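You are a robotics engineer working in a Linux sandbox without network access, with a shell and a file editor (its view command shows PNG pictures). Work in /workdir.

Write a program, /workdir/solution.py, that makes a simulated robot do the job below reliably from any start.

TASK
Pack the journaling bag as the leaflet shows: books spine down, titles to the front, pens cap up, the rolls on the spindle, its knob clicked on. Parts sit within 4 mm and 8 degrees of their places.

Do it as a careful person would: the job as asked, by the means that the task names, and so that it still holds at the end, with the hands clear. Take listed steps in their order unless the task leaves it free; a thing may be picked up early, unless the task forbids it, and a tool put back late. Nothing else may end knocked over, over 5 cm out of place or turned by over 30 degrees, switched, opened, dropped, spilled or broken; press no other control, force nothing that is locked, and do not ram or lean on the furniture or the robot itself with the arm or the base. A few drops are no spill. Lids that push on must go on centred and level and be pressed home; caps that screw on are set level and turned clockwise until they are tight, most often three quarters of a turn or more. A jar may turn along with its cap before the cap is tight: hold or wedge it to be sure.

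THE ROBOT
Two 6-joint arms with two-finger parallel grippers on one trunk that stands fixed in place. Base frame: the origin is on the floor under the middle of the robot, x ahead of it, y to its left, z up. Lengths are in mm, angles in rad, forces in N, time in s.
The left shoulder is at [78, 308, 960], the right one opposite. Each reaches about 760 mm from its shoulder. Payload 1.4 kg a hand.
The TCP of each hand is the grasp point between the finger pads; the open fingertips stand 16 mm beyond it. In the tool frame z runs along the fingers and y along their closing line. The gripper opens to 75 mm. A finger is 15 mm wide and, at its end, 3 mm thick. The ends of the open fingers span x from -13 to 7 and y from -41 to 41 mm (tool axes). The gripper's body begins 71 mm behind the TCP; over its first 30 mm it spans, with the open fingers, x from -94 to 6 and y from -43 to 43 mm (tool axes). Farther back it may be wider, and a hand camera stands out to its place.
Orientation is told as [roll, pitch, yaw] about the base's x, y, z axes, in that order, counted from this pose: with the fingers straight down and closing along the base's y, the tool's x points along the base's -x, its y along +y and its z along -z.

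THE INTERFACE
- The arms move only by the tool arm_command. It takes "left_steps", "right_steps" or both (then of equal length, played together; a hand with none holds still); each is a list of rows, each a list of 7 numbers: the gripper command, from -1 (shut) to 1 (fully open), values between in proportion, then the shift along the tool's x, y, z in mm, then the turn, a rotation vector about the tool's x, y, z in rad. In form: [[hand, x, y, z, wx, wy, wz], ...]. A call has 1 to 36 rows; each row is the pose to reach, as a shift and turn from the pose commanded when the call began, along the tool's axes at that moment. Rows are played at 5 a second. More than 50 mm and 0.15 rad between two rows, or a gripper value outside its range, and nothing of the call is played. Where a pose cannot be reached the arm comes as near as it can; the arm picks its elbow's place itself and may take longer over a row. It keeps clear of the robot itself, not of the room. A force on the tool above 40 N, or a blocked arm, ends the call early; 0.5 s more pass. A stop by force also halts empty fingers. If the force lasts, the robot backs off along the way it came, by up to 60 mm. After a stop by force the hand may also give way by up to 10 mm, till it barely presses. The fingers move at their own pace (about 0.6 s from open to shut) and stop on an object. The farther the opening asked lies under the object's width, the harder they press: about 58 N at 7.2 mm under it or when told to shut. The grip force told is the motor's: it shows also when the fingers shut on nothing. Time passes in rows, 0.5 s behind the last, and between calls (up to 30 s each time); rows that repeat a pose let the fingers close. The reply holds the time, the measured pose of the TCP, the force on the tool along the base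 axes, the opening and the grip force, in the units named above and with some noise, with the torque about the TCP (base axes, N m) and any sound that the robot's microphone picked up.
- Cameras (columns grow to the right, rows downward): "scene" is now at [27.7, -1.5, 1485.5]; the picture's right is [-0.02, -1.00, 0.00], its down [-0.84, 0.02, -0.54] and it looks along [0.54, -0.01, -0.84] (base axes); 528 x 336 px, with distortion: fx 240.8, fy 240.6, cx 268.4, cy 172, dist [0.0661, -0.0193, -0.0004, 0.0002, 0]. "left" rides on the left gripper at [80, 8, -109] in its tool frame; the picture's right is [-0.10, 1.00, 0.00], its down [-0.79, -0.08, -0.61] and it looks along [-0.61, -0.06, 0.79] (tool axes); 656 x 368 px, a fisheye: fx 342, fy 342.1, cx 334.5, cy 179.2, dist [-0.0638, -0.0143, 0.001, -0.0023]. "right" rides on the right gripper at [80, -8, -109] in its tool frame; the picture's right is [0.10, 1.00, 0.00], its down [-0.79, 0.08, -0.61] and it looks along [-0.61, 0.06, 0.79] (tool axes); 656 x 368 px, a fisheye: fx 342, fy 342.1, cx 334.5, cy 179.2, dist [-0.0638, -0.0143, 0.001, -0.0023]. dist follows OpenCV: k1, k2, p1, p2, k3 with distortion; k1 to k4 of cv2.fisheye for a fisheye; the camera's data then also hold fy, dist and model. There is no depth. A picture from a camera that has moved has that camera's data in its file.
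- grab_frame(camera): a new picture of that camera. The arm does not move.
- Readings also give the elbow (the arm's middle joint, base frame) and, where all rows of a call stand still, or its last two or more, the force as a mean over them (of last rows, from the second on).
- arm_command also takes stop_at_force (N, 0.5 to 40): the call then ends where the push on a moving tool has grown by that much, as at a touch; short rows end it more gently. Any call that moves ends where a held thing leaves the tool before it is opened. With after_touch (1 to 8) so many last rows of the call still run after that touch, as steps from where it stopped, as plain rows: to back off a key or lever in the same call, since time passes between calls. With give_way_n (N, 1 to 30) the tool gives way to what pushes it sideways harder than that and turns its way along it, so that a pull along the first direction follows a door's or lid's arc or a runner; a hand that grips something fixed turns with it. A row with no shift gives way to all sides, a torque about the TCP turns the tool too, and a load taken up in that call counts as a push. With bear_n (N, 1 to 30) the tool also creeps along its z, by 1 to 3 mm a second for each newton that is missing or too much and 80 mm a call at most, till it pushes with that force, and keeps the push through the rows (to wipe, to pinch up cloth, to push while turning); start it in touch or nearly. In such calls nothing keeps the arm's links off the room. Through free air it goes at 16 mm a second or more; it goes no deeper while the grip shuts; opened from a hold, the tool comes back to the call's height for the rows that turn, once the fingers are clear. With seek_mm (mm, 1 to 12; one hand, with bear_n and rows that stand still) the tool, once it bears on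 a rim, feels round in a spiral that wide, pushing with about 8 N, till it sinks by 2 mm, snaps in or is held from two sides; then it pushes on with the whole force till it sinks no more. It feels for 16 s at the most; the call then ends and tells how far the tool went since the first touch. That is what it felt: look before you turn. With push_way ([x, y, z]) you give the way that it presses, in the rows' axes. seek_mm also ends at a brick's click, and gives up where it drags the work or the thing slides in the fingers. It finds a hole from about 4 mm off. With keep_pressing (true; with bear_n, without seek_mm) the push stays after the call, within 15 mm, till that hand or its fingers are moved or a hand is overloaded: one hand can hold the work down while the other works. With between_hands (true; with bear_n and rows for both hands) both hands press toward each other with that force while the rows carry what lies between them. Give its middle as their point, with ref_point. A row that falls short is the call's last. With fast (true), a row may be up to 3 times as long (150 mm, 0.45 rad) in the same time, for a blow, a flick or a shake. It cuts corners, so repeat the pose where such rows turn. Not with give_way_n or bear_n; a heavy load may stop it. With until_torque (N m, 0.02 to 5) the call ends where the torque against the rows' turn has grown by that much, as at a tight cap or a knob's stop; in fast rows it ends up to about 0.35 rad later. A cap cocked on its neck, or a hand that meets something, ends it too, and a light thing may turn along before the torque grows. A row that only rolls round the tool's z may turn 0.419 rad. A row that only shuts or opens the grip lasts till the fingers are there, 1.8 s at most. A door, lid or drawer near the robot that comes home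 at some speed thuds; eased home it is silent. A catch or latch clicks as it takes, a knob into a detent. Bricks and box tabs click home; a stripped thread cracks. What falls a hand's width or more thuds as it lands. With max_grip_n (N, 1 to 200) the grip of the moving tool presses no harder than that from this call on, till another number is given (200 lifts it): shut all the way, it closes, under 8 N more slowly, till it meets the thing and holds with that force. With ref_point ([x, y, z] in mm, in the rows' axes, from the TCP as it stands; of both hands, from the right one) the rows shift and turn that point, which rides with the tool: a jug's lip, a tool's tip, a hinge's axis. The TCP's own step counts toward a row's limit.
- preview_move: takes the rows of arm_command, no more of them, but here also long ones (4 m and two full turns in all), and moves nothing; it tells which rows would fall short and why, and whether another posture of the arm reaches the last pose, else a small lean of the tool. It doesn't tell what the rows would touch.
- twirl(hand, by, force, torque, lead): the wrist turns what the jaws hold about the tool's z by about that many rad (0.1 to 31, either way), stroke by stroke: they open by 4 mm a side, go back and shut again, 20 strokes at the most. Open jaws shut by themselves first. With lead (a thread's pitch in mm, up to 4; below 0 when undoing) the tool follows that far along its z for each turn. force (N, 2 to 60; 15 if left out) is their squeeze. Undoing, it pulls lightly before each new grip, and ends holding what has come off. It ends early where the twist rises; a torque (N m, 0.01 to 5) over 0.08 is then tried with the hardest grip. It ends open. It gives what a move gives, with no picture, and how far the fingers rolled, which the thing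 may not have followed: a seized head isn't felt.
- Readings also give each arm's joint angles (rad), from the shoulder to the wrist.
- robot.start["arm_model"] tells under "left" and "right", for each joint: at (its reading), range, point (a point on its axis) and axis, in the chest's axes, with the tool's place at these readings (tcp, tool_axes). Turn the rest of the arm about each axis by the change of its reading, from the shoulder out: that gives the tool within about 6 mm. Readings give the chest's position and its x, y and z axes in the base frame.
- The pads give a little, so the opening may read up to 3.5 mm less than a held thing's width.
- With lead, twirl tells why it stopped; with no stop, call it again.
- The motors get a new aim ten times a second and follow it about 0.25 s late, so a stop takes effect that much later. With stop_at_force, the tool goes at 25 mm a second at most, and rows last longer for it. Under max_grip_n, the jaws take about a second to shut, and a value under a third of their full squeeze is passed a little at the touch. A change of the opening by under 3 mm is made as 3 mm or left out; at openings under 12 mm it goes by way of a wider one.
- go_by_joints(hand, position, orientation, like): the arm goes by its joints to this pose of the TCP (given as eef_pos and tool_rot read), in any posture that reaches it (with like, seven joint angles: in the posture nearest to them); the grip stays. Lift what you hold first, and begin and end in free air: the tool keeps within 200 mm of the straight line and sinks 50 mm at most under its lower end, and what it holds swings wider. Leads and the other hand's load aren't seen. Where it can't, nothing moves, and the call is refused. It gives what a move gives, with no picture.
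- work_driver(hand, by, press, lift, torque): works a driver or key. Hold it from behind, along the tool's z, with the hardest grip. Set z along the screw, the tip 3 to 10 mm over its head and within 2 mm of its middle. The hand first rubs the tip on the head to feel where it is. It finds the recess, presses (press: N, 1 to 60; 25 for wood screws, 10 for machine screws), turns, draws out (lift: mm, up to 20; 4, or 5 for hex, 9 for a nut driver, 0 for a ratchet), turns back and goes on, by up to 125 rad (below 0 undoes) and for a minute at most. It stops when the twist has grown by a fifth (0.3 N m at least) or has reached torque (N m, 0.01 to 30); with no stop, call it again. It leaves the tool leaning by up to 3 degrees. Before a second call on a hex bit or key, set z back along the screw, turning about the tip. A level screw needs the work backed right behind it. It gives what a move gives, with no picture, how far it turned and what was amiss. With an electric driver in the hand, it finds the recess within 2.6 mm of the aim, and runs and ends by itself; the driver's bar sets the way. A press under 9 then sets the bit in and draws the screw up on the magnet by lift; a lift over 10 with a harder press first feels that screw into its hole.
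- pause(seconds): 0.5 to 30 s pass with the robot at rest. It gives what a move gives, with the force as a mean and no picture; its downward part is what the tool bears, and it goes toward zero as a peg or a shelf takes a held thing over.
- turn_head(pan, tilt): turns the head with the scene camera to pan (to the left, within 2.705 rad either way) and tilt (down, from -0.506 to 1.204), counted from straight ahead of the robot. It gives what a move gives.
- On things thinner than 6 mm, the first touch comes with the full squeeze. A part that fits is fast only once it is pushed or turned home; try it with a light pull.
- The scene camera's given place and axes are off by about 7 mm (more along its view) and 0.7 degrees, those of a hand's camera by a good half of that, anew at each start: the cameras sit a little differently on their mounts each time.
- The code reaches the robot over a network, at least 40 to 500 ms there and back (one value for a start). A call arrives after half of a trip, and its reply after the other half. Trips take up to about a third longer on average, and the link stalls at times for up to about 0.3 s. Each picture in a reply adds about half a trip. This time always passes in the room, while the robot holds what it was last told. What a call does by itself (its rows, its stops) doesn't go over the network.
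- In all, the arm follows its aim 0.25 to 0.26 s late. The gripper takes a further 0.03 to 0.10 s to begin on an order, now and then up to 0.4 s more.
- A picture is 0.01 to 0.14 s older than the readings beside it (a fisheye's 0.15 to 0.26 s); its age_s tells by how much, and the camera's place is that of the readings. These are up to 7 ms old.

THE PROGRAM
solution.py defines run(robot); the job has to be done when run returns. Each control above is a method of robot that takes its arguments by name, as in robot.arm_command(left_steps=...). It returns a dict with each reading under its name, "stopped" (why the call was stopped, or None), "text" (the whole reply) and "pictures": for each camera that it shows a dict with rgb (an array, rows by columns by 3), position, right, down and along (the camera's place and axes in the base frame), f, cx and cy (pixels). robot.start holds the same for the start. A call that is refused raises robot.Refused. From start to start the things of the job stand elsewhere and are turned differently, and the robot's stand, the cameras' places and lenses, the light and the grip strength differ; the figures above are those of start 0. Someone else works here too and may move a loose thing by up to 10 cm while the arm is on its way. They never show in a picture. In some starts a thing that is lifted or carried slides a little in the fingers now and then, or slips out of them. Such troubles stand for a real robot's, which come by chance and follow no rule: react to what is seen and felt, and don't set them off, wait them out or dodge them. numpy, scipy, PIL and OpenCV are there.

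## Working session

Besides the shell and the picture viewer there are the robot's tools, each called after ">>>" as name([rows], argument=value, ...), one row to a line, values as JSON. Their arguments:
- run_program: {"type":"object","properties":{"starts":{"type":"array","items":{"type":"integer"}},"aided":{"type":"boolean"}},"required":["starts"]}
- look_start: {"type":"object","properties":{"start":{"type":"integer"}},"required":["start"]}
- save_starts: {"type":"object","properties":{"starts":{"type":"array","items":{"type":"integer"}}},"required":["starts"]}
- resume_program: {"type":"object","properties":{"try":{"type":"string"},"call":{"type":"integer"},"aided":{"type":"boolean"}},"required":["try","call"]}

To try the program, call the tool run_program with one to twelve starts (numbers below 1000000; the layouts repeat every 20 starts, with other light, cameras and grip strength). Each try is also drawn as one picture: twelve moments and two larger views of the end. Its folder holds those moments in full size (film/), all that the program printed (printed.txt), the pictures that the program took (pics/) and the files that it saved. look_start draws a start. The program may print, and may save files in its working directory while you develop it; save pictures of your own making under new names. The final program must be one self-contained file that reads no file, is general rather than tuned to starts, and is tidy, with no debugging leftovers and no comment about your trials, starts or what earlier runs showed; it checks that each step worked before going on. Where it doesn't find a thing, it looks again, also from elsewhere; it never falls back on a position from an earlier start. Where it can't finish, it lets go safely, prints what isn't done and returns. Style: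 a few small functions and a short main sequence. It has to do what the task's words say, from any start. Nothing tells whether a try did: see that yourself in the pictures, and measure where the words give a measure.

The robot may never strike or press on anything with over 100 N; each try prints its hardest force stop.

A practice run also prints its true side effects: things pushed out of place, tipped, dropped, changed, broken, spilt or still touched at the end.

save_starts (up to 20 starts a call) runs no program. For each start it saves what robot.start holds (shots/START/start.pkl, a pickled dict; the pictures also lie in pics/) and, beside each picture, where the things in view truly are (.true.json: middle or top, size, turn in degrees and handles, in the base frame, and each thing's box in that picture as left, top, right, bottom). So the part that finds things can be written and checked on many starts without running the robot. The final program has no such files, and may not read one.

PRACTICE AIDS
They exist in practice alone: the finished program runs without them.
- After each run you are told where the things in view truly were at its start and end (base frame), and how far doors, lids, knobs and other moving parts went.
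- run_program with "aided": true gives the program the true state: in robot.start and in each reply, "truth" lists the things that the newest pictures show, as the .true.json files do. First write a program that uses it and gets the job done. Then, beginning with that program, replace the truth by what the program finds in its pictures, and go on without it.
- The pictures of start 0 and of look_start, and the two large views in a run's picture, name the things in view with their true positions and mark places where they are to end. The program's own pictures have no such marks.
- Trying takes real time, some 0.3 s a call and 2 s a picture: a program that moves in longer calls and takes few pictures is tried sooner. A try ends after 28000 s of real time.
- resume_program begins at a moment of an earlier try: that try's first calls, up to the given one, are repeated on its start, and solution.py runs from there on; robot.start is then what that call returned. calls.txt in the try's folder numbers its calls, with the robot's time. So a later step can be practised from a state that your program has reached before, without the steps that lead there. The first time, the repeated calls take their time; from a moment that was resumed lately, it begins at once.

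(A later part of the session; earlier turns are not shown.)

```bash
cd /workdir; cat src/p1*.py src/p2*.py src/p3*.py
```

```text
"""Pack the journaling bag as its leaflet shows.

Every thing is a small model of convex solids. The models' outlines are fitted to the camera
pictures, and one Kalman filter keeps the places of the things together with the errors of the
arms and cameras. Each part is looked at, gripped, measured in the hand, set into its place and
looked at again. Lengths are in mm, angles in rad; poses are 4 x 4 matrices.
"""
import contextlib
import functools
import itertools
from dataclasses import dataclass

import cv2
import numpy as np
from scipy import ndimage
from scipy.linalg import eigvalsh
from scipy.spatial import ConvexHull
from scipy.spatial.transform import Rotation

TABLE_Z = 750.0
DOWN = np.diag([-1.0, 1.0, -1.0, 1.0])      # the tool's axes with the fingers straight down
inverse = np.linalg.inv


# ---------------------------------------------------------------- poses and kinematics

def shift(x=0.0, y=0.0, z=0.0):
    x, y, z = np.broadcast_arrays(x, y, z)
    pose = np.tile(np.eye(4), x.shape + (1, 1))
    pose[..., :3, 3] = np.stack([x, y, z], -1)
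    return pose


def spin(axis, angle):
    """The turn about the x (0), y (1) or z (2) axis."""
    angle = np.asarray(angle, float)
    pose = np.tile(np.eye(4), angle.shape + (1, 1))
    i, j = (axis + 1) % 3, (axis + 2) % 3
    pose[..., i, i] = pose[..., j, j] = np.cos(angle)
    pose[..., j, i], pose[..., i, j] = np.sin(angle), -np.sin(angle)
    return pose


def pose_of(step):
    """The pose for a shift and a rotation vector, six numbers."""
    step = np.asarray(step, float)
    pose = shift(step[..., 0], step[..., 1], step[..., 2])
    pose[..., :3, :3] = Rotation.from_rotvec(step[..., 3:]).as_matrix()
    return pose


def step_of(pose):
    return np.concatenate([pose[..., :3, 3], Rotation.from_matrix(pose[..., :3, :3]).as_rotvec()], -1)


def apply(pose, points):
    return np.asarray(points, float) @ np.swapaxes(pose[..., :3, :3], -1, -2) + pose[..., None, :3, 3]


def skew(v):
    return np.cross(np.eye(3), np.asarray(v)[..., None, :])


def adjoint(pose):
    """Carries a small step in the pose's own frame over into the frame it is given in."""
    turn = pose[:3, :3]
    return np.block([[turn, skew(pose[:3, 3]) @ turn], [np.zeros((3, 3)), turn]])


def unit(v):
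    return v / (np.linalg.norm(v, axis=-1, keepdims=True) + 1e-12)


def heading(pose):
    return np.arctan2(pose[..., 1, 0], pose[..., 0, 0])


def on_table(x, y, yaw):
    return shift(x, y, TABLE_Z) @ spin(2, yaw)


SHOULDER, UPPER_ARM, FOREARM, WRIST = 20.0, 264.0, (245.0, 60.0), 74.0
WRIST_IN_TOOL = np.array([-44.0, 0.0, -166.3])


def arm_base(side):
    return shift(60.0, -300.0 * side, 960.0)


def link_frames(side, q):
    """Shoulder, elbow, wrist and tool frames for six joint angles; side is 1 for the right arm."""
    q = np.moveaxis(np.asarray(q, float), -1, 0)
    shoulder = arm_base(side) @ spin(2, side * q[0]) @ shift(SHOULDER) @ spin(1, q[1])
    elbow = shoulder @ shift(z=UPPER_ARM) @ spin(1, q[2] - np.pi / 2)
    wrist = elbow @ shift(FOREARM[0], 0, FOREARM[1]) @ spin(1, q[3] - np.pi / 2)
    tool = (wrist @ shift(z=-WRIST) @ spin(0, side * (np.pi / 2 - q[4])) @ spin(2, -side * q[5])
            @ DOWN @ shift(*-WRIST_IN_TOOL))
    return shoulder, elbow, wrist, tool


def forward(side, q):
    return link_frames(side, q)[-1]


def backward(side, tool):
    """The joint angles, elbow up, for a tool pose; the elbow is straight where it is out of reach."""
    tool = inverse(arm_base(side)) @ tool
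    wrist = apply(tool, [WRIST_IN_TOOL])[..., 0, :]
    azimuth = np.arctan2(wrist[..., 1], wrist[..., 0])
    turn = spin(2, -azimuth) @ tool @ DOWN
    pitch = np.arctan2(turn[..., 0, 2], turn[..., 2, 2])
    out = np.hypot(wrist[..., 0], wrist[..., 1]) - SHOULDER + WRIST * np.sin(pitch)
    up = wrist[..., 2] + WRIST * np.cos(pitch)
    fore = np.hypot(*FOREARM)
    bend = np.arccos(np.clip((out ** 2 + up ** 2 - UPPER_ARM ** 2 - fore ** 2) / (2 * UPPER_ARM * fore), -1, 1))
    shoulder = np.arctan2(out, up) - np.arctan2(fore * np.sin(bend), UPPER_ARM + fore * np.cos(bend))
    elbow = bend + np.arctan2(FOREARM[1], FOREARM[0])
    return np.stack([side * azimuth, shoulder, elbow, pitch - shoulder - elbow + np.pi,
                     np.pi / 2 + side * np.arcsin(np.clip(turn[..., 1, 2], -1, 1)),
                     -side * np.arctan2(turn[..., 1, 0], turn[..., 1, 1])], -1)


# ---------------------------------------------------------------- solids and shapes

FAR = 3000.0


def box(length, width, low, high, x=0.0, y=0.0):
    return np.array(list(itertools.product((x - length / 2, x + length / 2), (y - width / 2, y + width / 2),
                                           (low, high))))


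def drum(diameter, low, high, x=0.0, y=0.0):
    angle = np.linspace(0, 2 * np.pi, 24, endpoint=False)
    ring = np.c_[np.cos(angle), np.sin(angle)] * diameter * 0.503 + (x, y)
    return np.vstack([np.c_[ring, np.full(24, z)] for z in (low, high)])


def hull(*corner_sets):
    return np.vstack(corner_sets)


class Solid:
    """A convex body of one colour, less the convex holes that are cut out of it."""

    def __init__(self, corners, colour, *holes):
        self.colour, self.holes = np.array(colour, float), holes
        body = ConvexHull(corners)
        self.corners, self.triangles = body.points[body.vertices], body.points[body.simplices]
        self.low, self.high, self.round = corners.min(0), corners.max(0), len(self.corners) > 24
        self.centre = (self.low + self.high) / 2
        self.radius = np.linalg.norm(corners - self.centre, axis=1).max()
        self.planes, face = np.unique(body.equations.round(5) + 0.0, axis=0, return_inverse=True)
        face = face.ravel()
        i, k = np.nonzero(face[:, None] < face[body.neighbors])
        start, end = self.triangles[i, (k + 1) % 3], self.triangles[i, (k + 2) % 3]
        counts = np.ceil(np.linalg.norm(end - start, axis=1) / 1.5).astype(int)
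        edge = np.repeat(np.arange(len(i)), counts)
        share = np.concatenate([(np.arange(n) + 0.5) / n for n in counts])[:, None]
        run = (end - start)[edge]
        sides = self.planes[face[i], :3], self.planes[face[body.neighbors[i, k]], :3]
        # Each row: a point on an edge, the piece of edge it stands for, the normals of the two faces.
        self.edges = np.stack([start[edge] + share * run, run / counts[edge, None], sides[0][edge], sides[1][edge]], 1)

    def span(self, eye, rays):
        """Where rays enter and leave the body, and the normals of the faces there."""
        slope = rays @ self.planes[:, :3].T + 1e-12
        reach = -(self.planes @ np.append(eye, 1)) / slope
        enter, leave = np.where(slope < 0, reach, 0), np.where(slope > 0, reach, np.inf)
        return enter.max(1), leave.min(1), self.planes[enter.argmax(1), :3], self.planes[leave.argmin(1), :3]

    def cast(self, eye, rays):
        """Distance, colour and normal of what the rays hit."""
        depth, leave, normal, _ = self.span(eye, rays)
        colour = np.tile(self.colour, (len(rays), 1))
        for hole in self.holes:
            near = np.flatnonzero(toward(hole, eye, rays))
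            first, last, _, wall = hole.span(eye, rays[near])
            inside = (first <= depth[near]) & (depth[near] < last)
            near = near[inside]
            depth[near], colour[near], normal[near] = last[inside], hole.colour, -wall[inside]
        return np.where(depth < leave, depth, np.inf), colour, normal

    def moved(self, pose):
        return Solid(apply(pose, self.corners), self.colour, *[hole.moved(pose) for hole in self.holes])

    def outside(self, points):
        """How far points lie outside the body; less than zero within it."""
        return (points @ self.planes[:, :3].T + self.planes[:, 3]).max(1)

    def skin(self, gap):
        """Points all over the surface, about `gap` apart."""
        points = []
        for a, b, c in self.triangles:
            n = int(np.linalg.norm([a - b, b - c, c - a], axis=1).max() / gap * 1.5) + 1
            i, j = np.triu_indices(n + 1)
            points.append(a + np.outer(i, b - a) / n + np.outer(n - j, c - a) / n)
        points = np.vstack(points)
        points = points[np.unique((points / gap).round(), axis=0, return_index=True)[1]]
        for hole in self.holes:
            points = points[hole.outside(points) > 0]
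        return points


def toward(body, eye, rays):
    """Which rays pass through the sphere round a solid or shape."""
    offset = body.centre - eye
    room = offset @ offset - body.radius ** 2
    return rays @ offset > (np.sqrt(room) if room > 0 else -np.inf)


class Shape:
    """A set of solids in one frame."""

    def __init__(self, *solids):
        self.solids = solids
        corners = np.vstack([solid.corners for solid in solids])
        self.low, self.high, self.round = corners.min(0), corners.max(0), all(solid.round for solid in solids)
        self.centre = (self.low + self.high) / 2
        self.radius = np.linalg.norm(corners - self.centre, axis=1).max()
        mouths = [hole.edges[hole.edges[:, 0, 2] > hole.corners[:, 2].max() - 1e-3] for solid in solids for hole in solid.holes]
        self.edges = np.vstack([solid.edges for solid in solids] + mouths)
        self.mouth = np.arange(len(self.edges)) >= len(self.edges) - sum(map(len, mouths))

    def moved(self, pose):
        return Shape(*[solid.moved(pose) for solid in self.solids])

    def skin(self):
        return np.vstack([solid.skin(2.5) for solid in self.solids])

    def contours(self, eye):
        """The edges that may show from a place: the solids' outlines and the mouths of their holes."""
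        facing = np.einsum('nij,nj->ni', self.edges[:, 2:], eye - self.edges[:, 0]) > 0
        return self.edges[(facing[:, 0] != facing[:, 1]) | self.mouth, :2]


def cast(scene, eye, rays):
    """Distance and colour of what rays hit first: the table, or one of the scene's shapes at their poses."""
    depth = np.minimum((TABLE_Z - 2 - eye[2]) / np.minimum(rays[:, 2], -1e-6), FAR)
    colour = np.tile(TABLE_COLOUR, (len(rays), 1))
    for shape, pose in scene:
        own_eye, own_rays = (eye - pose[:3, 3]) @ pose[:3, :3], rays @ pose[:3, :3]
        passing = np.flatnonzero(toward(shape, own_eye, own_rays))
        for solid in shape.solids if len(passing) else ():
            near = passing[toward(solid, own_eye, own_rays[passing])]
            if len(near):
                distance, paint, normal = solid.cast(own_eye, own_rays[near])
                hit = distance < depth[near]
                light = 0.58 + 0.42 * np.maximum(normal[hit] @ pose[2, :3], 0)
                depth[near[hit]], colour[near[hit]] = distance[hit], paint[hit] * light[:, None]
    return depth, colour


# ---------------------------------------------------------------- what the things look like

TABLE_COLOUR = np.array([98.0, 78.0, 67.0])
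WHITE, CREAM, WOOD, LEATHER = (238, 234, 230), (228, 218, 200), (160, 118, 76), (142, 118, 94)
FELT, CANVAS, SHADE, STEEL = (98, 102, 96), (210, 202, 192), (42, 42, 40), (76, 78, 84)
DECK_Z, RIM_Z, RACK_Z, BLOCK_Z = 55.0, 83.3, 28.0, 36.0      # heights; the deck is the top of the bag's insert
SPINDLE = (85.0, 32.0)
# Cuts through a finger: z, x of its far edge, y of its inner and outer face.
FINGER = [(16, -6, 0.3, 3.3), (-9, -25, 0.3, 7.4), (-50, -64, 3.6, 24), (-63, -64, 4.6, 24)]

# name: length, thickness, height, colour, y of its slot in the bag, y of its slot in the rack
BOOKS = {'ticket album': (125, 10, 80, (140, 105, 165), -0.8, -57), 'pocket diary': (140, 12, 92, (205, 115, 65), 16.7, -19),
         'sketchbook': (148, 14, 105, (45, 120, 120), 36.0, 19), 'travel journal': (160, 16, 120, (100, 75, 65), 57.3, 57)}
ROLLS = {'teal roll': (60, 125, 128), 'cream roll': (204, 196, 178), 'black roll': (62, 60, 61)}
# name: colour, place in the block; in the bag they stand in this order from the left
PENS = {'red pen': ((185, 62, 58), (0, 23)), 'orange pen': ((198, 112, 50), (-52, 69)), 'green pen': ((85, 145, 88), (52, -23)),
        'blue pen': ((58, 92, 168), (0, 69)), 'purple pen': ((118, 77, 155), (52, 23))}
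# The bag's holes. name: x, y, depth, and the diameter or the length and width
HOLES = {**{name: (-45, book[4], 40, book[0] + 3, book[1] + 2) for name, book in BOOKS.items()},
         'eraser': (-99.8, -53.8, 22, 24, 13.8), 'correction roller': (-40, -53.8, 22, 31.8, 17.8),
         'peg stamp': (22, -53.8, 22, 19.7, 19.7), 'ink pad': (85.8, -53.8, 18, 37.8, 18.7),
         'paste stick': (101.8, -20.9, 35, 21.3), 'ruler': (52, -27.9, 45, 27.5, 5.1),
         **{name: (-110 + 30 * i, -27.9, 45, 13.5) for i, name in enumerate(PENS)}}

# The leaflet's board and foot, from their left front corner: pose, size and colour
LEAFLET = [(shift(z=1) @ spin(0, -np.pi / 6), (424, 3, 305), (300, 300, 288)), (np.eye(4), (424, 195, 2), (175, 172, 161))]


def leaflet_shape():
    return Shape(*[Solid(apply(pose, box(x, y, 0, z, x / 2, y / 2)), colour) for pose, (x, y, z), colour in LEAFLET])


def bag_shape():
    holes = [Solid((drum if len(size) == 1 else box)(*size, DECK_Z - depth, DECK_Z + 0.01, x, y), SHADE)
             for x, y, depth, *size in HOLES.values()]
    rim = [apply(shift(x, y, RIM_Z) @ spin(axis, np.pi / 2), drum(5.2, -half, half))
           for x, y, axis, half in ((0, -72.5, 1, 132), (0, 72.5, 1, 132), (-132.5, 0, 0, 72), (132.5, 0, 0, 72))]
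    return Shape(Solid(box(266, 146.4, 0, RIM_Z), CANVAS, Solid(box(261.2, 141, 3, RIM_Z + 0.01), CANVAS)),
                 Solid(box(261.2, 141, 3, DECK_Z), FELT, *holes), *[Solid(rod, LEATHER) for rod in rim],
                 Solid(hull(drum(27.6, DECK_Z, 98.3, *SPINDLE), drum(22.5, 98.3, 101, *SPINDLE)), (210, 165, 118)),
                 Solid(hull(drum(7.8, 101, 109.5, *SPINDLE), drum(5.5, 109.5, 111, *SPINDLE)), (210, 165, 118)),
                 Solid(box(44, 0.6, 40, 66, 0, -73.5), (125, 62, 32)))


def rack_shape():
    slots = [Solid(box(length + 4, width + 3, 6, RACK_Z + 0.01, 0, y), (50, 38, 25)) for length, width, _, _, _, y in BOOKS.values()]
    return Shape(Solid(box(180, 150, 0, RACK_Z), WOOD, *slots))


def block_shape():
    pockets = [drum(14.7, 6, BLOCK_Z + 0.01, *at) for _, at in PENS.values()] + [drum(22.3, 18, BLOCK_Z + 0.01, 0, -23)]
    pockets += [box(length, width, 18, BLOCK_Z + 0.01, x, y) for length, width, x, y in (
        (28, 6, -52, 23), (24, 14, -52, -69), (32, 18, -52, -23), (20, 20, 0, -69), (38, 19, 52, -69))]
    return Shape(Solid(box(160, 175, 0, BLOCK_Z), WOOD, *[Solid(pocket, (70, 55, 40)) for pocket in pockets]))


def book_shape(length, width, height, colour):
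    covers = [Solid(box(length, 1, 0, height, 0, side * (width - 1.6) / 2), colour) for side in (-1, 1)]
    pages = [Solid(box(length - 4.5, width - 2.6, low, high), CREAM) for low, high in ((2, height - 3.3), (height - 3.3, height - 3))]
    return Shape(*covers, *pages, Solid(box(length, width - 2.6, 0, 2), colour),
                 Solid(box(length + 0.4, width, height - 16, height - 11), (55, 52, 50)),
                 Solid(box(22, 0.3, height * 0.2, height * 0.76, -length * 0.22, 0.3 - width / 2), CREAM))


def roll_shape(colour):
    core = colour if sum(colour) > 400 else (190, 182, 170)
    return Shape(Solid(drum(41.2, 0, 14.7), colour, Solid(drum(33, -0.01, 14.71), core)),
                 Solid(drum(33, 0, 14.7), core, Solid(drum(30, -0.01, 14.71), (170, 162, 156))))


def pen_shape(colour):
    return Shape(Solid(drum(12, 0, 88), WHITE), Solid(drum(12.2, 61, 67), colour),
                 Solid(hull(drum(12.7, 88, 133), drum(9.5, 133, 135)), colour))


@functools.cache
def lit_knob_shape():
    """The knob as it looks from afar, where no hand shades it."""
    return Shape(Solid(drum(37, 0, 3.4), (103, 83, 71)), Solid(drum(15.6, 3.4, 20.5), (115, 89, 72)),
                 Solid(hull(drum(15.6, 20.5, 20.6), drum(13.6, 21.9, 22)), (142, 113, 97)))


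@functools.lru_cache(maxsize=8)
def gripper_shape(side, opening):
    """The fingers and the palm in the tool's axes; side is 1 for the right hand."""
    solids = [Solid(box(100, 100, -101, -70, -44), STEEL), Solid(box(86, 59, -70, -63, -37, -side * (opening / 2 - 5.5)), STEEL)]
    for way in (-1, 1):
        cuts = [[(x, way * (y + opening / 2), z) for x in (6, far) for y in faces] for z, far, *faces in FINGER]
        solids += [Solid(hull(lower, upper), STEEL) for lower, upper in zip(cuts, cuts[1:])]
    return Shape(*solids)


def part_shapes():
    shapes = {name: book_shape(*book[:4]) for name, book in BOOKS.items()}
    shapes.update({name: roll_shape(colour) for name, colour in ROLLS.items()})
    shapes.update({name: pen_shape(colour) for name, (colour, _) in PENS.items()})
    return shapes | {
        'knob': Shape(Solid(drum(36.2, 0, 3.2), (100, 80, 68)), Solid(drum(36.2, 3.2, 3.5), (84, 70, 62)),
                      Solid(hull(drum(16.7, 3.5, 10), drum(16.2, 19.5, 19.6), drum(13.8, 20.7, 20.8)), (92, 74, 64))),
        'paste stick': Shape(Solid(drum(20, 0, 12.4), WHITE), Solid(drum(19.2, 12.4, 60.2), (88, 128, 66)),
                             Solid(hull(drum(19.7, 60.2, 84), drum(18, 84, 85)), WHITE)),
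        'eraser': Shape(Solid(box(21.6, 11.6, 0, 42), (58, 78, 130)), Solid(box(20.4, 10.8, 42, 60), WHITE)),
        'correction roller': Shape(Solid(box(29, 15, 0, 51), (185, 145, 40)),
                                   Solid(hull(box(25, 11.5, 51, 52), box(8, 11.5, 71, 72)), WHITE)),
        'peg stamp': Shape(Solid(box(18, 18, 0, 59.5), (175, 135, 95)), Solid(box(18, 18, 59.5, 60), (230, 195, 155)),
                           Solid(drum(12, 60, 60.6), (165, 85, 65))),
        'ink pad': Shape(Solid(box(35.4, 16.4, 0, 54), (180, 56, 50)), Solid(box(26, 16.8, 23, 46), WHITE)),
        'ruler': Shape(Solid(box(25.6, 3.6, 0, 150), (255, 245, 200)))}


@dataclass
class Place:
    """Where a part goes in a carrier, how deep it goes in there, and in how many turns it looks the same."""
    carrier: str
    pose: np.ndarray
    depth: float
    turns: int


@functools.cache
def places():
    """The parts' places, in the order of the leaflet's steps."""
    alike = dict.fromkeys([*PENS, 'paste stick'], 24) | {'correction roller': 2, 'ink pad': 2, 'peg stamp': 4}
    sunk = [(name, Place('bag', shift(x, y, DECK_Z - depth), depth, alike.get(name, 1))) for name, (x, y, depth, *_) in HOLES.items()]
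    stacked = [(name, Place('bag', shift(*SPINDLE, DECK_Z + 15 * i), 45 - 15 * i, 24)) for i, name in enumerate(ROLLS)]
    return dict(sunk[:len(BOOKS)] + stacked + [('knob', Place('bag', shift(*SPINDLE, 101), 10, 24))] + sunk[len(BOOKS):])


@functools.cache
def homes():
    """Where the parts that come in the rack or the block stand in it."""
    spots = {name: ('rack', 0, book[5], RACK_Z, 22) for name, book in BOOKS.items()}
    spots |= {name: ('block', *at, BLOCK_Z, 30) for name, (_, at) in PENS.items()}
    spots |= {'ruler': ('block', -52, 23, BLOCK_Z, 30), 'paste stick': ('block', 0, -23, BLOCK_Z, 18),
              'eraser': ('block', -52, -69, BLOCK_Z, 18)}
    return {name: Place(carrier, shift(x, y, top - depth), depth, places()[name].turns)
            for name, (carrier, x, y, top, depth) in spots.items()}
```

```bash
cd /workdir; cat src/p4*.py src/p5*.py
```

```text
# ---------------------------------------------------------------- what is known, and how well

def sigmas(along, up, tip, turn):
    """Standard deviations of a pose: sideways, upward, tipping and turning."""
    return np.array([along, along, up, tip, tip, turn], float)


def covariance(spread):
    """A spread is a row of standard deviations, or a matrix whose columns are such steps."""
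    root = np.diag(spread) if np.ndim(spread) == 1 else spread
    return root @ root.T


class Belief:
    """A Kalman filter over the errors of all nodes: arms, cameras and things."""

    def __init__(self):
        self.cov, self.nodes = np.zeros((0, 0)), []

    def enrol(self, node, spread):
        count = len(self.cov)
        self.cov = np.pad(self.cov, (0, len(spread)))
        self.nodes.append(node)
        slots = np.arange(count, count + len(spread))
        self.fade(slots, spread)
        return slots

    def fade(self, slots, spread, keep=0.0):
        """Keep only a share of what is known of some numbers."""
        self.cov[slots] *= keep
        self.cov[:, slots] *= keep
        self.loosen(slots, np.sqrt(1 - keep ** 2) * np.asarray(spread))

    def loosen(self, slots, spread):
        self.cov[np.ix_(slots, slots)] += covariance(spread)

    def spread_of(self, slope):
        return slope @ self.cov @ slope.T

    def fuse(self, slope, info, pull, final=True):
        """Take in a measurement of `slope @ errors`, given as information matrix and vector.
        One that isn't final only moves the estimates."""
        link = self.cov @ slope.T
        gain = link @ inverse(np.eye(len(info)) + info @ slope @ link)
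        if final:
            self.cov -= gain @ info @ link.T
            self.cov = (self.cov + self.cov.T) / 2
        for node in self.nodes:
            node.absorb(gain[node.slots] @ pull)


class Node:
    """A frame with an uncertain pose on its carrier, or in the room where it has none."""

    def __init__(self, belief, local, spread, carrier=None):
        self.belief, self.local, self.carrier = belief, local, carrier
        self.slots = belief.enrol(self, spread)

    @property
    def pose(self):
        return self.local if self.carrier is None else self.carrier.pose @ self.local

    def slope(self):
        """How the pose, in its own axes, depends on the belief's errors."""
        slope = np.zeros((6, len(self.belief.cov)))
        slope[:, self.slots] = np.eye(6)
        return slope if self.carrier is None else slope + adjoint(inverse(self.local)) @ self.carrier.slope()

    def slope_from(self, other):
        return self.slope() - adjoint(inverse(self.pose) @ other.pose) @ other.slope()

    def absorb(self, step):
        self.local = self.local @ pose_of(step)

    def put(self, local, spread, carrier=None):
        self.local, self.carrier = local, carrier
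        self.belief.fade(self.slots, spread)

    def loosen(self, spread):
        self.belief.loosen(self.slots, spread)


class Thing(Node):
    """A node with a shape; its origin lies at its foot, with x along its length and y to its back."""

    def __init__(self, belief, name, shape):
        super().__init__(belief, np.eye(4), np.zeros(6))
        self.name, self.found, self.ever_found = name, False, False
        self.shape = self.free_shape = shape
        self.rest = None        # its carrier and its pose there when it was picked up

    def put(self, local, spread, carrier=None):
        super().put(local, spread, carrier)
        self.found = self.ever_found = True


class ArmModel:
    """Where a tool truly is for its joint readings. The unknowns are joint offsets, the base's
    place, sag under gravity, play in the first joint and a small rest that changes along the way."""
    WANDER = np.array([0.5, 0.5, 0.5, 0.003, 0.003, 0.003])
    SPREAD = np.r_[[0.035] * 6, 4, 4, 4, 0.02, 0.02, 0.01, [0.015] * 4, 0.002, WANDER]
    USUAL = np.r_[[0] * 16, -0.0027, [0] * 6]

    def __init__(self, belief, side):
        self.belief, self.side = belief, side
        self.errors, self.slots = self.USUAL.copy(), belief.enrol(self, self.SPREAD)
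        self.joints, self.swing, self.pose = None, 0.0, None

    def true_pose(self, joints, errors=None):
        errors = self.errors if errors is None else errors
        shoulder, elbow, wrist, tool = link_frames(self.side, joints)
        hand = apply(tool, [(-44, 0, -100)])[..., 0, :]
        outward = spin(2, self.side * joints[..., 0])[..., :3, :2]
        out = [np.einsum('...i,...ij->...j', p - arm_base(self.side)[:3, 3], outward)
               for p in (elbow[..., :3, 3], wrist[..., :3, 3], hand)]
        levers = np.stack([out[0][..., 0] + out[2][..., 0], out[2][..., 0] - out[0][..., 0],
                           out[2][..., 0] - out[1][..., 0], out[2][..., 1]], -1) / (700, 400, 200, 200)
        bent = joints + errors[..., :6]
        bent[..., 1:5] += levers * errors[..., 12:16]
        bent[..., 0] += self.swing * errors[..., 16]
        base = arm_base(self.side)
        return base @ pose_of(errors[..., 6:12]) @ inverse(base) @ forward(self.side, bent) @ pose_of(errors[..., 17:])

    def joints_for(self, pose):
        """The joint readings at which the tool truly has this pose."""
        aim = pose
        for _ in range(4):
            joints = backward(self.side, aim)
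            aim = forward(self.side, joints) @ inverse(self.true_pose(joints)) @ pose
        return backward(self.side, aim)

    def read(self, reading):
        joints = backward(self.side, reading)
        if self.joints is not None:
            way = np.linalg.norm(step_of(inverse(forward(self.side, self.joints)) @ reading) * (1, 1, 1, 200, 200, 200))
            keep = np.exp(-max(way - 0.3, 0) / 150)
            self.errors[17:] *= keep
            self.belief.fade(self.slots[17:], self.WANDER, keep)
            self.swing = np.clip(self.swing + (joints[0] - self.joints[0]) / 0.0027, -1, 1)
        self.joints, self.pose = joints, self.true_pose(joints)

    def slope(self):
        nudges = np.diag(self.SPREAD * 1e-3)
        slope = np.zeros((6, len(self.belief.cov)))
        slope[:, self.slots] = step_of(inverse(self.pose) @ self.true_pose(self.joints, self.errors + nudges)).T / nudges.diagonal()
        return slope

    def absorb(self, step):
        self.errors += step
        self.pose = self.true_pose(self.joints)


# ---------------------------------------------------------------- fitting outlines to pictures

TONE_AXES = np.array([[0.3, 1.8, 0.9], [0.5, -1.8, 0.9], [0.2, 0.0, -1.8]], np.float32)
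MODEL_ERROR = np.diag(np.square([0.12, 0.12, 0.25, 0.002, 0.002, 0.001]))
RANDOM = np.random.default_rng(0)


def tone(rgb):
    """Brightness and two colour differences; their contrasts don't depend on exposure or colour cast."""
    return np.log(np.asarray(rgb, np.float32) + 12) @ TONE_AXES


def grid(*ticks):
    return np.stack(np.meshgrid(*ticks), -1).reshape(-1, len(ticks))


def lookup(image, pixels, method=cv2.INTER_LINEAR):
    pixels = pixels.astype(np.float32)
    rows = pixels.reshape(-1, pixels.shape[-2], 2)
    values = [cv2.remap(image, rows[i:i + 30000], None, method, borderMode=cv2.BORDER_REPLICATE)
              for i in range(0, len(rows), 30000)]
    return np.concatenate(values).reshape(pixels.shape[:-1] + image.shape[2:])


def given_pose(picture):
    pose = shift(*picture['position'])
    pose[:3, :3] = Rotation.from_matrix(np.c_[picture['right'], picture['down'], picture['along']]).as_matrix()
    return pose


@functools.lru_cache(maxsize=5)
def grain_of(view):
    """Which way the edges run at each pixel, be they ever so faint: cosine and sine of twice their angle."""
    down, across = np.gradient(cv2.GaussianBlur(layers_of(view)[1][..., 0], (0, 0), 0.4))
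    ways = cv2.GaussianBlur(np.dstack([down ** 2 - across ** 2, -2 * across * down, across ** 2 + down ** 2]), (0, 0), 0.8)
    return ways[..., :2] / (ways[..., 2:] + 0.012 ** 2)


@functools.lru_cache(maxsize=5)
def layers_of(view):
    """A view's colours and tones with the grain smoothed out, and its tones smoothed more."""
    rgb = cv2.GaussianBlur(np.asarray(view.picture['rgb'], np.float32), (0, 0), 0.6)
    return rgb, tone(rgb), cv2.GaussianBlur(tone(view.picture['rgb']), (0, 0), 1.1)


class View:
    """A picture with the pose it was taken from, and the shapes and poses of the hands in it."""
    COARSE = np.array([164, 92])        # the size of its depth map

    def __init__(self, picture, pose, hands):
        self.picture, self.pose, self.hands = picture, pose, hands
        self.lens, self.fisheye = np.array(picture['dist'], float), picture['model'] == 'fisheye'
        self.focal, self.middle = np.array([picture['f'], picture['fy']]), np.array([picture['cx'], picture['cy']])
        self.size, self.depths = np.array(picture['rgb'].shape[1::-1]), None
        self.shown, self.missed = [], []        # the things that it bears out, and those that it doesn't

    def project(self, points):
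        """The pixels of points given in the camera's axes."""
        across, k = np.linalg.norm(points[..., :2], axis=-1, keepdims=True) + 1e-9, self.lens
        angle = np.arctan2(across, points[..., 2:])
        if self.fisheye:
            radius = angle * np.polyval([k[3], k[2], k[1], k[0], 1], np.minimum(angle, 1.2) ** 2)
        else:
            radius = np.tan(np.minimum(angle, 1.2))
            radius = radius * np.polyval([k[4], k[1], k[0], 1], np.minimum(radius, 1.8) ** 2)
        return points[..., :2] / across * radius * self.focal + self.middle

    def rays(self, pixels):
        """The directions in the room that pixels look along."""
        angles = np.linspace(0, 1.05, 50)
        radii = (self.project(np.c_[np.sin(angles), 0 * angles, np.cos(angles)]) - self.middle)[:, 0] / self.focal[0]
        offsets = (pixels - self.middle) / self.focal
        angle = np.interp(np.linalg.norm(offsets, axis=1), radii, angles)[:, None]
        return np.c_[unit(offsets) * np.sin(angle), np.cos(angle)] @ self.pose[:3, :3].T

    def screen(self, scene):
        """Work out how far the view reaches at and round each pixel before a hand or a shape of the scene is in the way."""
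        pixels = (grid(*map(np.arange, self.COARSE)) + 0.5) * self.size / self.COARSE - 0.5
        depth, colour = cast(self.hands + scene, self.pose[:3, 3], self.rays(pixels))
        depth = np.where((colour == TABLE_COLOUR).all(1), FAR, depth) * self.shows(pixels, 2)
        self.depths = cv2.erode(depth.reshape(self.COARSE[::-1]).astype(np.float32), np.ones((3, 3)), borderValue=0)

    def depth_at(self, pixels):
        return lookup(self.depths, (pixels + 0.5) * np.float32(self.COARSE / self.size) - 0.5, cv2.INTER_NEAREST)

    def sharpness(self, points):
        """From 0 to 1: how well the view shows some points of the room."""
        points = apply(inverse(self.pose), points)
        distance, pixels = np.linalg.norm(points, axis=-1), self.project(points)
        return (self.depth_at(pixels) > distance - 10) * self.shows(pixels) * np.minimum(1, 330 / distance) ** 4

    def shows(self, pixels, border=3):
        inside = ((pixels > border) & (pixels < self.size - 1 - border)).all(-1)
        return inside & (np.linalg.norm((pixels - self.middle) / self.focal, axis=-1) < (0.93 if self.fisheye else 2))


def dot(a, b):
    return np.einsum('...i,...i', a, b)


def agreement(inner, outer, own, expected):
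    """From 0 to 1: how much the tones on both sides of an edge show the contrast expected there,
    or the thing's own tone against some other background, or at least some contrast."""
    seen, due = inner - outer, dot(expected, expected)
    power = dot(seen, seen)
    contrast = np.exp(-(power + due - 2 * dot(seen, expected)) / (0.15 + 0.9 * due))
    leeway = 1 / (np.float32([0.7, 0.1, 0.1]) + np.float32([0, 0.25, 0.25]) * dot(own[..., 1:], own[..., 1:])[..., None])
    colour = np.exp(-dot((inner - own) ** 2, leeway)) - np.exp(-dot((outer - own) ** 2, leeway))
    like = np.maximum(np.maximum(contrast, 0.8 * colour), 0.45 * power / (power + 0.05))
    return like * power / (power + 0.003 + 0.03 * np.minimum(due, 1))


class Outline:
    """The edges that a shape should show in a view, with the contrast expected across each."""

    def __init__(self, view, shape, pose, scene, most=500):
        self.view, self.seen_as = view, inverse(view.pose) @ pose
        eye = inverse(self.seen_as)[:3, 3]
        points, runs = np.swapaxes(shape.contours(eye), 0, 1)
        pixels = self.project(points)
        along = self.project(points + runs) - pixels
        length = np.linalg.norm(along, axis=1) * view.shows(pixels)
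        gap = max(2.5, length.sum() / most / 2)
        picked = np.diff(np.floor(np.cumsum(length) / gap), prepend=0) > 0
        points, runs, pixels, along = points[picked], runs[picked], pixels[picked], along[picked]
        normals = unit(along[:, ::-1] * (1, -1))
        aside = unit(np.cross(points - eye, runs))
        aside *= 1.5 / (((self.project(points + aside) - pixels) * normals).sum(1, keepdims=True) + 1e-9)
        sights = apply(pose, np.vstack([points, points + aside, points - aside])) - view.pose[:3, 3]
        depth, colour = cast([(shape, pose), *view.hands, *scene], view.pose[:3, 3], unit(sights))
        depth, tones = depth.reshape(3, -1), tone(colour).reshape(3, -1, 3)
        inward = np.where(depth[1] < depth[2], 1, -1).astype(np.float32)[:, None]
        own, expected = np.where(inward > 0, tones[1], tones[2]), (tones[1] - tones[2]) * inward
        distance, normals = np.linalg.norm(points - eye, axis=1), normals * inward
        strength = np.linalg.norm(expected, axis=1)
        kept = (depth[0] > distance - 1) & (depth.min(0) > distance - 40) & (strength > 0.08)
        self.points, self.pixels, self.normals, self.expected = points[kept], pixels[kept], normals[kept], expected[kept]
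        self.own, self.distance, self.weights = own[kept], distance[kept], np.tanh(strength[kept] / 0.4) * gap / 2.5
        self.length = self.weights.sum() * 2.5
        lens = np.stack([self.project(self.points + 0.1 * axis) - self.pixels for axis in np.eye(3)], -1) / 0.1
        self.slopes = np.concatenate([lens, -lens @ skew(self.points)], -1)     # pixels per step of the pose

    def project(self, points):
        return self.view.project(apply(self.seen_as, points))

    def moved(self, steps):
        return self.pixels.astype(np.float32) + np.tensordot(steps, self.slopes, (1, 2)).astype(np.float32)

    def rate(self, steps):
        """How well the picture bears out each edge after each of some steps of the pose."""
        pixels, aside = self.moved(steps), 1.7 * self.normals.astype(np.float32)
        _, _, soft = layers_of(self.view)
        return agreement(lookup(soft, pixels + aside), lookup(soft, pixels - aside), self.own, self.expected)

    def match(self, step, reach):
        """How far the picture's edges lie from the outline after a step, and how like it they are."""
        along = np.arange(-reach - 1.5, reach + 1.6, 0.5)
        strips = self.moved(step[None])[0, :, None] + self.normals[:, None] * along[:, None]
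        rgb, tones = [lookup(layer, strips) for layer in layers_of(self.view)[:2]]
        like = agreement(tones[:, 6:], tones[:, :-6], self.own[:, None], self.expected[:, None])
        rise = np.linalg.norm(rgb[:, 2:] - rgb[:, :-2], axis=-1)
        before, peak, after = rise[:, 1:-3], rise[:, 2:-2], rise[:, 3:-1]
        like = like * ((peak >= before) & (peak > after))
        best = np.arange(len(like)), (like * np.sqrt(peak) * np.exp(-(along[3:-3] / reach) ** 2)).argmax(1)
        fraction = (before - after)[best] / np.minimum((before + after - 2 * peak)[best], -1e-6)
        return along[3:-3][best[1]] + 0.25 * np.clip(fraction, -1, 1), like[best]


def align(view, shape, pose, spread, scene):
    """The step of the pose, within its covariance, after which the outline fits best."""
    values, vectors = np.linalg.eigh(spread)
    root, best = vectors * np.sqrt(np.maximum(values, 0)), np.zeros(6)
    for scale in (1.4, 0.5, 0.2, 0.08):
        outline = Outline(view, shape, pose @ pose_of(root @ best), scene, most=200)
        if len(outline.weights) < 8:
            break
        effect = np.einsum('nij,ni->nj', outline.slopes, outline.normals) @ root * scale
        pixels = np.linalg.svd(effect, compute_uv=False) / np.sqrt(len(effect))
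        if pixels[0] < 0.6:
            break
        tries = RANDOM.normal(size=(int(min(60 * np.prod(1 + pixels), 6000)), 6)) * scale
        tries[0] = 0
        fit = outline.rate(tries @ root.T) @ outline.weights / outline.weights.sum()
        best = best + tries[(fit - 0.003 * np.square(best + tries).sum(1)).argmax()]
    return root @ best


@dataclass
class Fit:
    """An outline's fit: the step to the pose seen, what the picture tells of that step, the share
    of the outline that was found (if strict, in the direction where it is least), and its length in pixels."""
    step: np.ndarray
    info: np.ndarray
    pull: np.ndarray
    quality: float
    length: float


def fit_outline(view, shape, pose, spread, scene, strict=False):
    start = align(view, shape, pose, spread, scene)
    outline = Outline(view, shape, pose @ pose_of(start), scene)
    if len(outline.weights) < 8:
        return Fit(start, np.zeros((6, 6)), np.zeros(6), 0.0, 0.0)
    effect, step = np.einsum('nij,ni->nj', outline.slopes, outline.normals), np.zeros(6)
    for reach in (3.0, 2.0, 1.5, 1.5):
        offsets, like = outline.match(step, reach)
        offsets = offsets + effect @ step
        for _ in range(3):
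            miss = offsets - effect @ step
            weights = like / (1 + (miss / (0.3 * reach)) ** 2) / 0.6 ** 2
            info = effect.T * weights @ effect
            pull = effect.T * weights @ offsets + info @ start
            step = spread @ np.linalg.solve(np.eye(6) + info @ spread, pull) - start
    like = np.minimum(4 / 3 * like, 0.8) if strict else like
    found = like * np.exp(-miss ** 2 / (0.8 + np.square(0.3 * view.focal[0] / outline.distance))) * outline.weights
    quality, ways = found.sum() / outline.weights.sum(), unit(effect[:, :2])
    if strict:
        quality = eigvalsh(ways.T * found @ ways + 5 * quality * np.eye(2), ways.T * outline.weights @ ways + 5 * np.eye(2))[0]
    # A slim shape's size in the picture tells little of its distance.
    sight = (inverse(outline.seen_as)[:3, 3] - shape.centre) * max(0.6 / np.median(shape.high - shape.low) - 0.004, 0)
    damping = inverse(np.eye(6) + info @ (MODEL_ERROR + covariance(np.r_[sight, 0, 0, 0][:, None])))
    return Fit(start + step, damping @ info, damping @ pull, quality, outline.length)


class Pattern:
    """Some points of a shape as a view should show them; `points` are in the camera's axes."""
    view = points = gap = None

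    def seek(self, reach, fineness):
        """The shift along the table, up to `reach` either way, after which the picture is most like
        the pattern; that likeness, up to 1; and the share of the pattern that is in sight."""
        view = self.view
        pixels = view.project(self.points)
        slopes = np.stack([view.project(self.points + way) - pixels for way in view.pose[:2, :3]])
        count = 2 * reach * np.linalg.norm(slopes[:, 0], axis=1).max() * fineness / self.gap
        shifts = grid(*[np.linspace(-reach, reach, int(count) + 2)] * 2)
        pixels = pixels.astype(np.float32) + np.tensordot(shifts.astype(np.float32), slopes.astype(np.float32), 1)
        in_sight = (view.depth_at(pixels) > np.linalg.norm(self.points, axis=1) - 10).astype(np.float32)
        like, share = self.likeness(pixels, in_sight), in_sight.mean(1)
        best = (like * np.minimum(share, 0.8)).argmax()
        return shift(*shifts[best]), like[best], share[best]


class Patch(Pattern):
    """The colours of a shape and of the ground round it, which is taken to look like the table."""

    def __init__(self, view, shape, pose):
        self.view, eye = view, view.pose[:3, 3]
        corners = view.project(apply(inverse(view.pose) @ pose, hull(*[solid.corners for solid in shape.solids])))
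        rim = cv2.convexHull(corners.astype(np.float32))
        border = 0.2 * np.sqrt(cv2.contourArea(rim)) + 1
        self.gap = border / 2.5
        pixels = grid(*[np.arange(low - border, high + border, self.gap) for low, high in zip(corners.min(0), corners.max(0))])
        rays = view.rays(pixels[[cv2.pointPolygonTest(rim, pixel, True) > -border for pixel in pixels.tolist()]])
        level = shift(z=TABLE_Z - apply(pose, shape.skin[::20])[:, 2].min())
        distance, colour = cast([(shape, level @ pose)], eye + level[:3, 3], rays)
        self.points, self.tones = apply(inverse(view.pose), eye + rays * distance[:, None]), tone(colour)

    def likeness(self, pixels, weights):
        seen, count = lookup(layers_of(self.view)[2], pixels) * weights[..., None], weights.sum(1) + 1e-3
        own, other = weights @ self.tones, seen.sum(1)
        shared = seen.reshape(len(seen), -1) @ self.tones.ravel() - dot(own, other) / count
        power = weights @ dot(self.tones, self.tones) + dot(seen, seen).sum(1) - (dot(own, own) + dot(other, other)) / count
        return 2 * shared / (power + 1e-3 * count + 1e-3)


class Trace(Pattern):
    """The run of a shape's edges; this finds one that has the table's own colour."""

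    def __init__(self, view, shape, pose):
        self.view, self.gap, seen_as = view, 1.6, inverse(view.pose) @ pose
        points, runs = np.swapaxes(shape.contours(inverse(seen_as)[:3, 3])[::2], 0, 1)
        sights = apply(pose, points) - view.pose[:3, 3]
        shown = cast([(shape, pose)], view.pose[:3, 3], unit(sights))[0] > np.linalg.norm(sights, axis=1) - 1
        self.points = apply(seen_as, points[shown])
        x, y = (view.project(apply(seen_as, (points + runs)[shown])) - view.project(self.points)).T
        length = np.hypot(x, y) + 1e-6
        self.ways = np.c_[x * x - y * y, 2 * x * y] / length[:, None] / length.sum()

    def likeness(self, pixels, weights):
        return dot(dot(lookup(grain_of(self.view), pixels), self.ways), weights)


def search(view, shape, region, stances, cell, within, pattern=Patch):
    """The best pose of a shape on the table for each of its stances and each cell of a region (x from, to,
    y from, to) that lies within some distance of the camera, as a list of score and pose."""
    found = []
    for middle in grid(*[np.arange(low + cell / 2, high + cell / 2, cell) for low, high in (region[:2], region[2:])]):
        sight = apply(inverse(view.pose), [(*middle, TABLE_Z)])
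        distance = np.linalg.norm(sight)
        if distance < within and view.shows(view.project(sight), -0.3 * cell * view.focal[0] / distance)[0]:
            for pose in on_table(*middle, 0) @ stances:
                move, like, share = pattern(view, shape, pose).seek(cell / 2, 1)
                found.append((like * min(share, 0.8), move @ pose))
    return found


def sameness(first, second, points):
    """Up to 1: how much alike some points of the room look in two views."""
    tones = [lookup(layers_of(view)[2], view.project(apply(inverse(given_pose(view.picture)), points))) for view in (first, second)]
    return np.corrcoef(*[(seen - seen.mean(0)).ravel() for seen in tones])[0, 1]


def best_views(views, shape, pose):
    """The views that show a shape at a pose best, with weights that add up to less than 1."""
    samples = apply(pose, shape.skin[::len(shape.skin) // 30 + 1])
    weights = np.array([view.sharpness(samples).mean() for view in views])
    best = np.argsort(-weights)[:min(4, np.count_nonzero(weights))]
    return [(views[i], weights[i] / (weights[best].sum() + 0.1)) for i in best]


def appraise(views, shape, pose, scene):
    """From 0 to 1: how well some views bear out a shape near a pose on the table; and the pose seen."""
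    total, poses = 0.0, [(0.0, pose)]
    for view, weight in best_views(views, shape, pose):
        seen = Patch(view, shape, pose).seek(10, 2)[0] @ pose
        upright = adjoint(inverse(seen) @ shift(*seen[:3, 3])) * sigmas(2, 1, 0.005, 0.25)
        fit = fit_outline(view, shape, seen, covariance(upright), scene)
        seen = seen @ pose_of(fit.step)
        score = (2 * fit.quality + Patch(view, shape, seen).seek(1, 2)[1]) / 3
        total += weight * score
        poses.append((weight * score ** 3, seen))
    return total, max(poses, key=lambda entry: entry[0])[1]


def retrace(views, shape, pose):
    """From 0 to 1: how well the edges in some views run along a shape's outline near a pose; and the pose seen."""
    seen = [(weight, *Trace(view, shape, pose).seek(10, 1.5)) for view, weight in best_views(views, shape, pose)]
    poses = [(0.0, pose)] + [(weight * like ** 3, move @ pose) for weight, move, like, _ in seen]
    return sum(weight * like for weight, _, like, _ in seen), max(poses, key=lambda entry: entry[0])[1]
```

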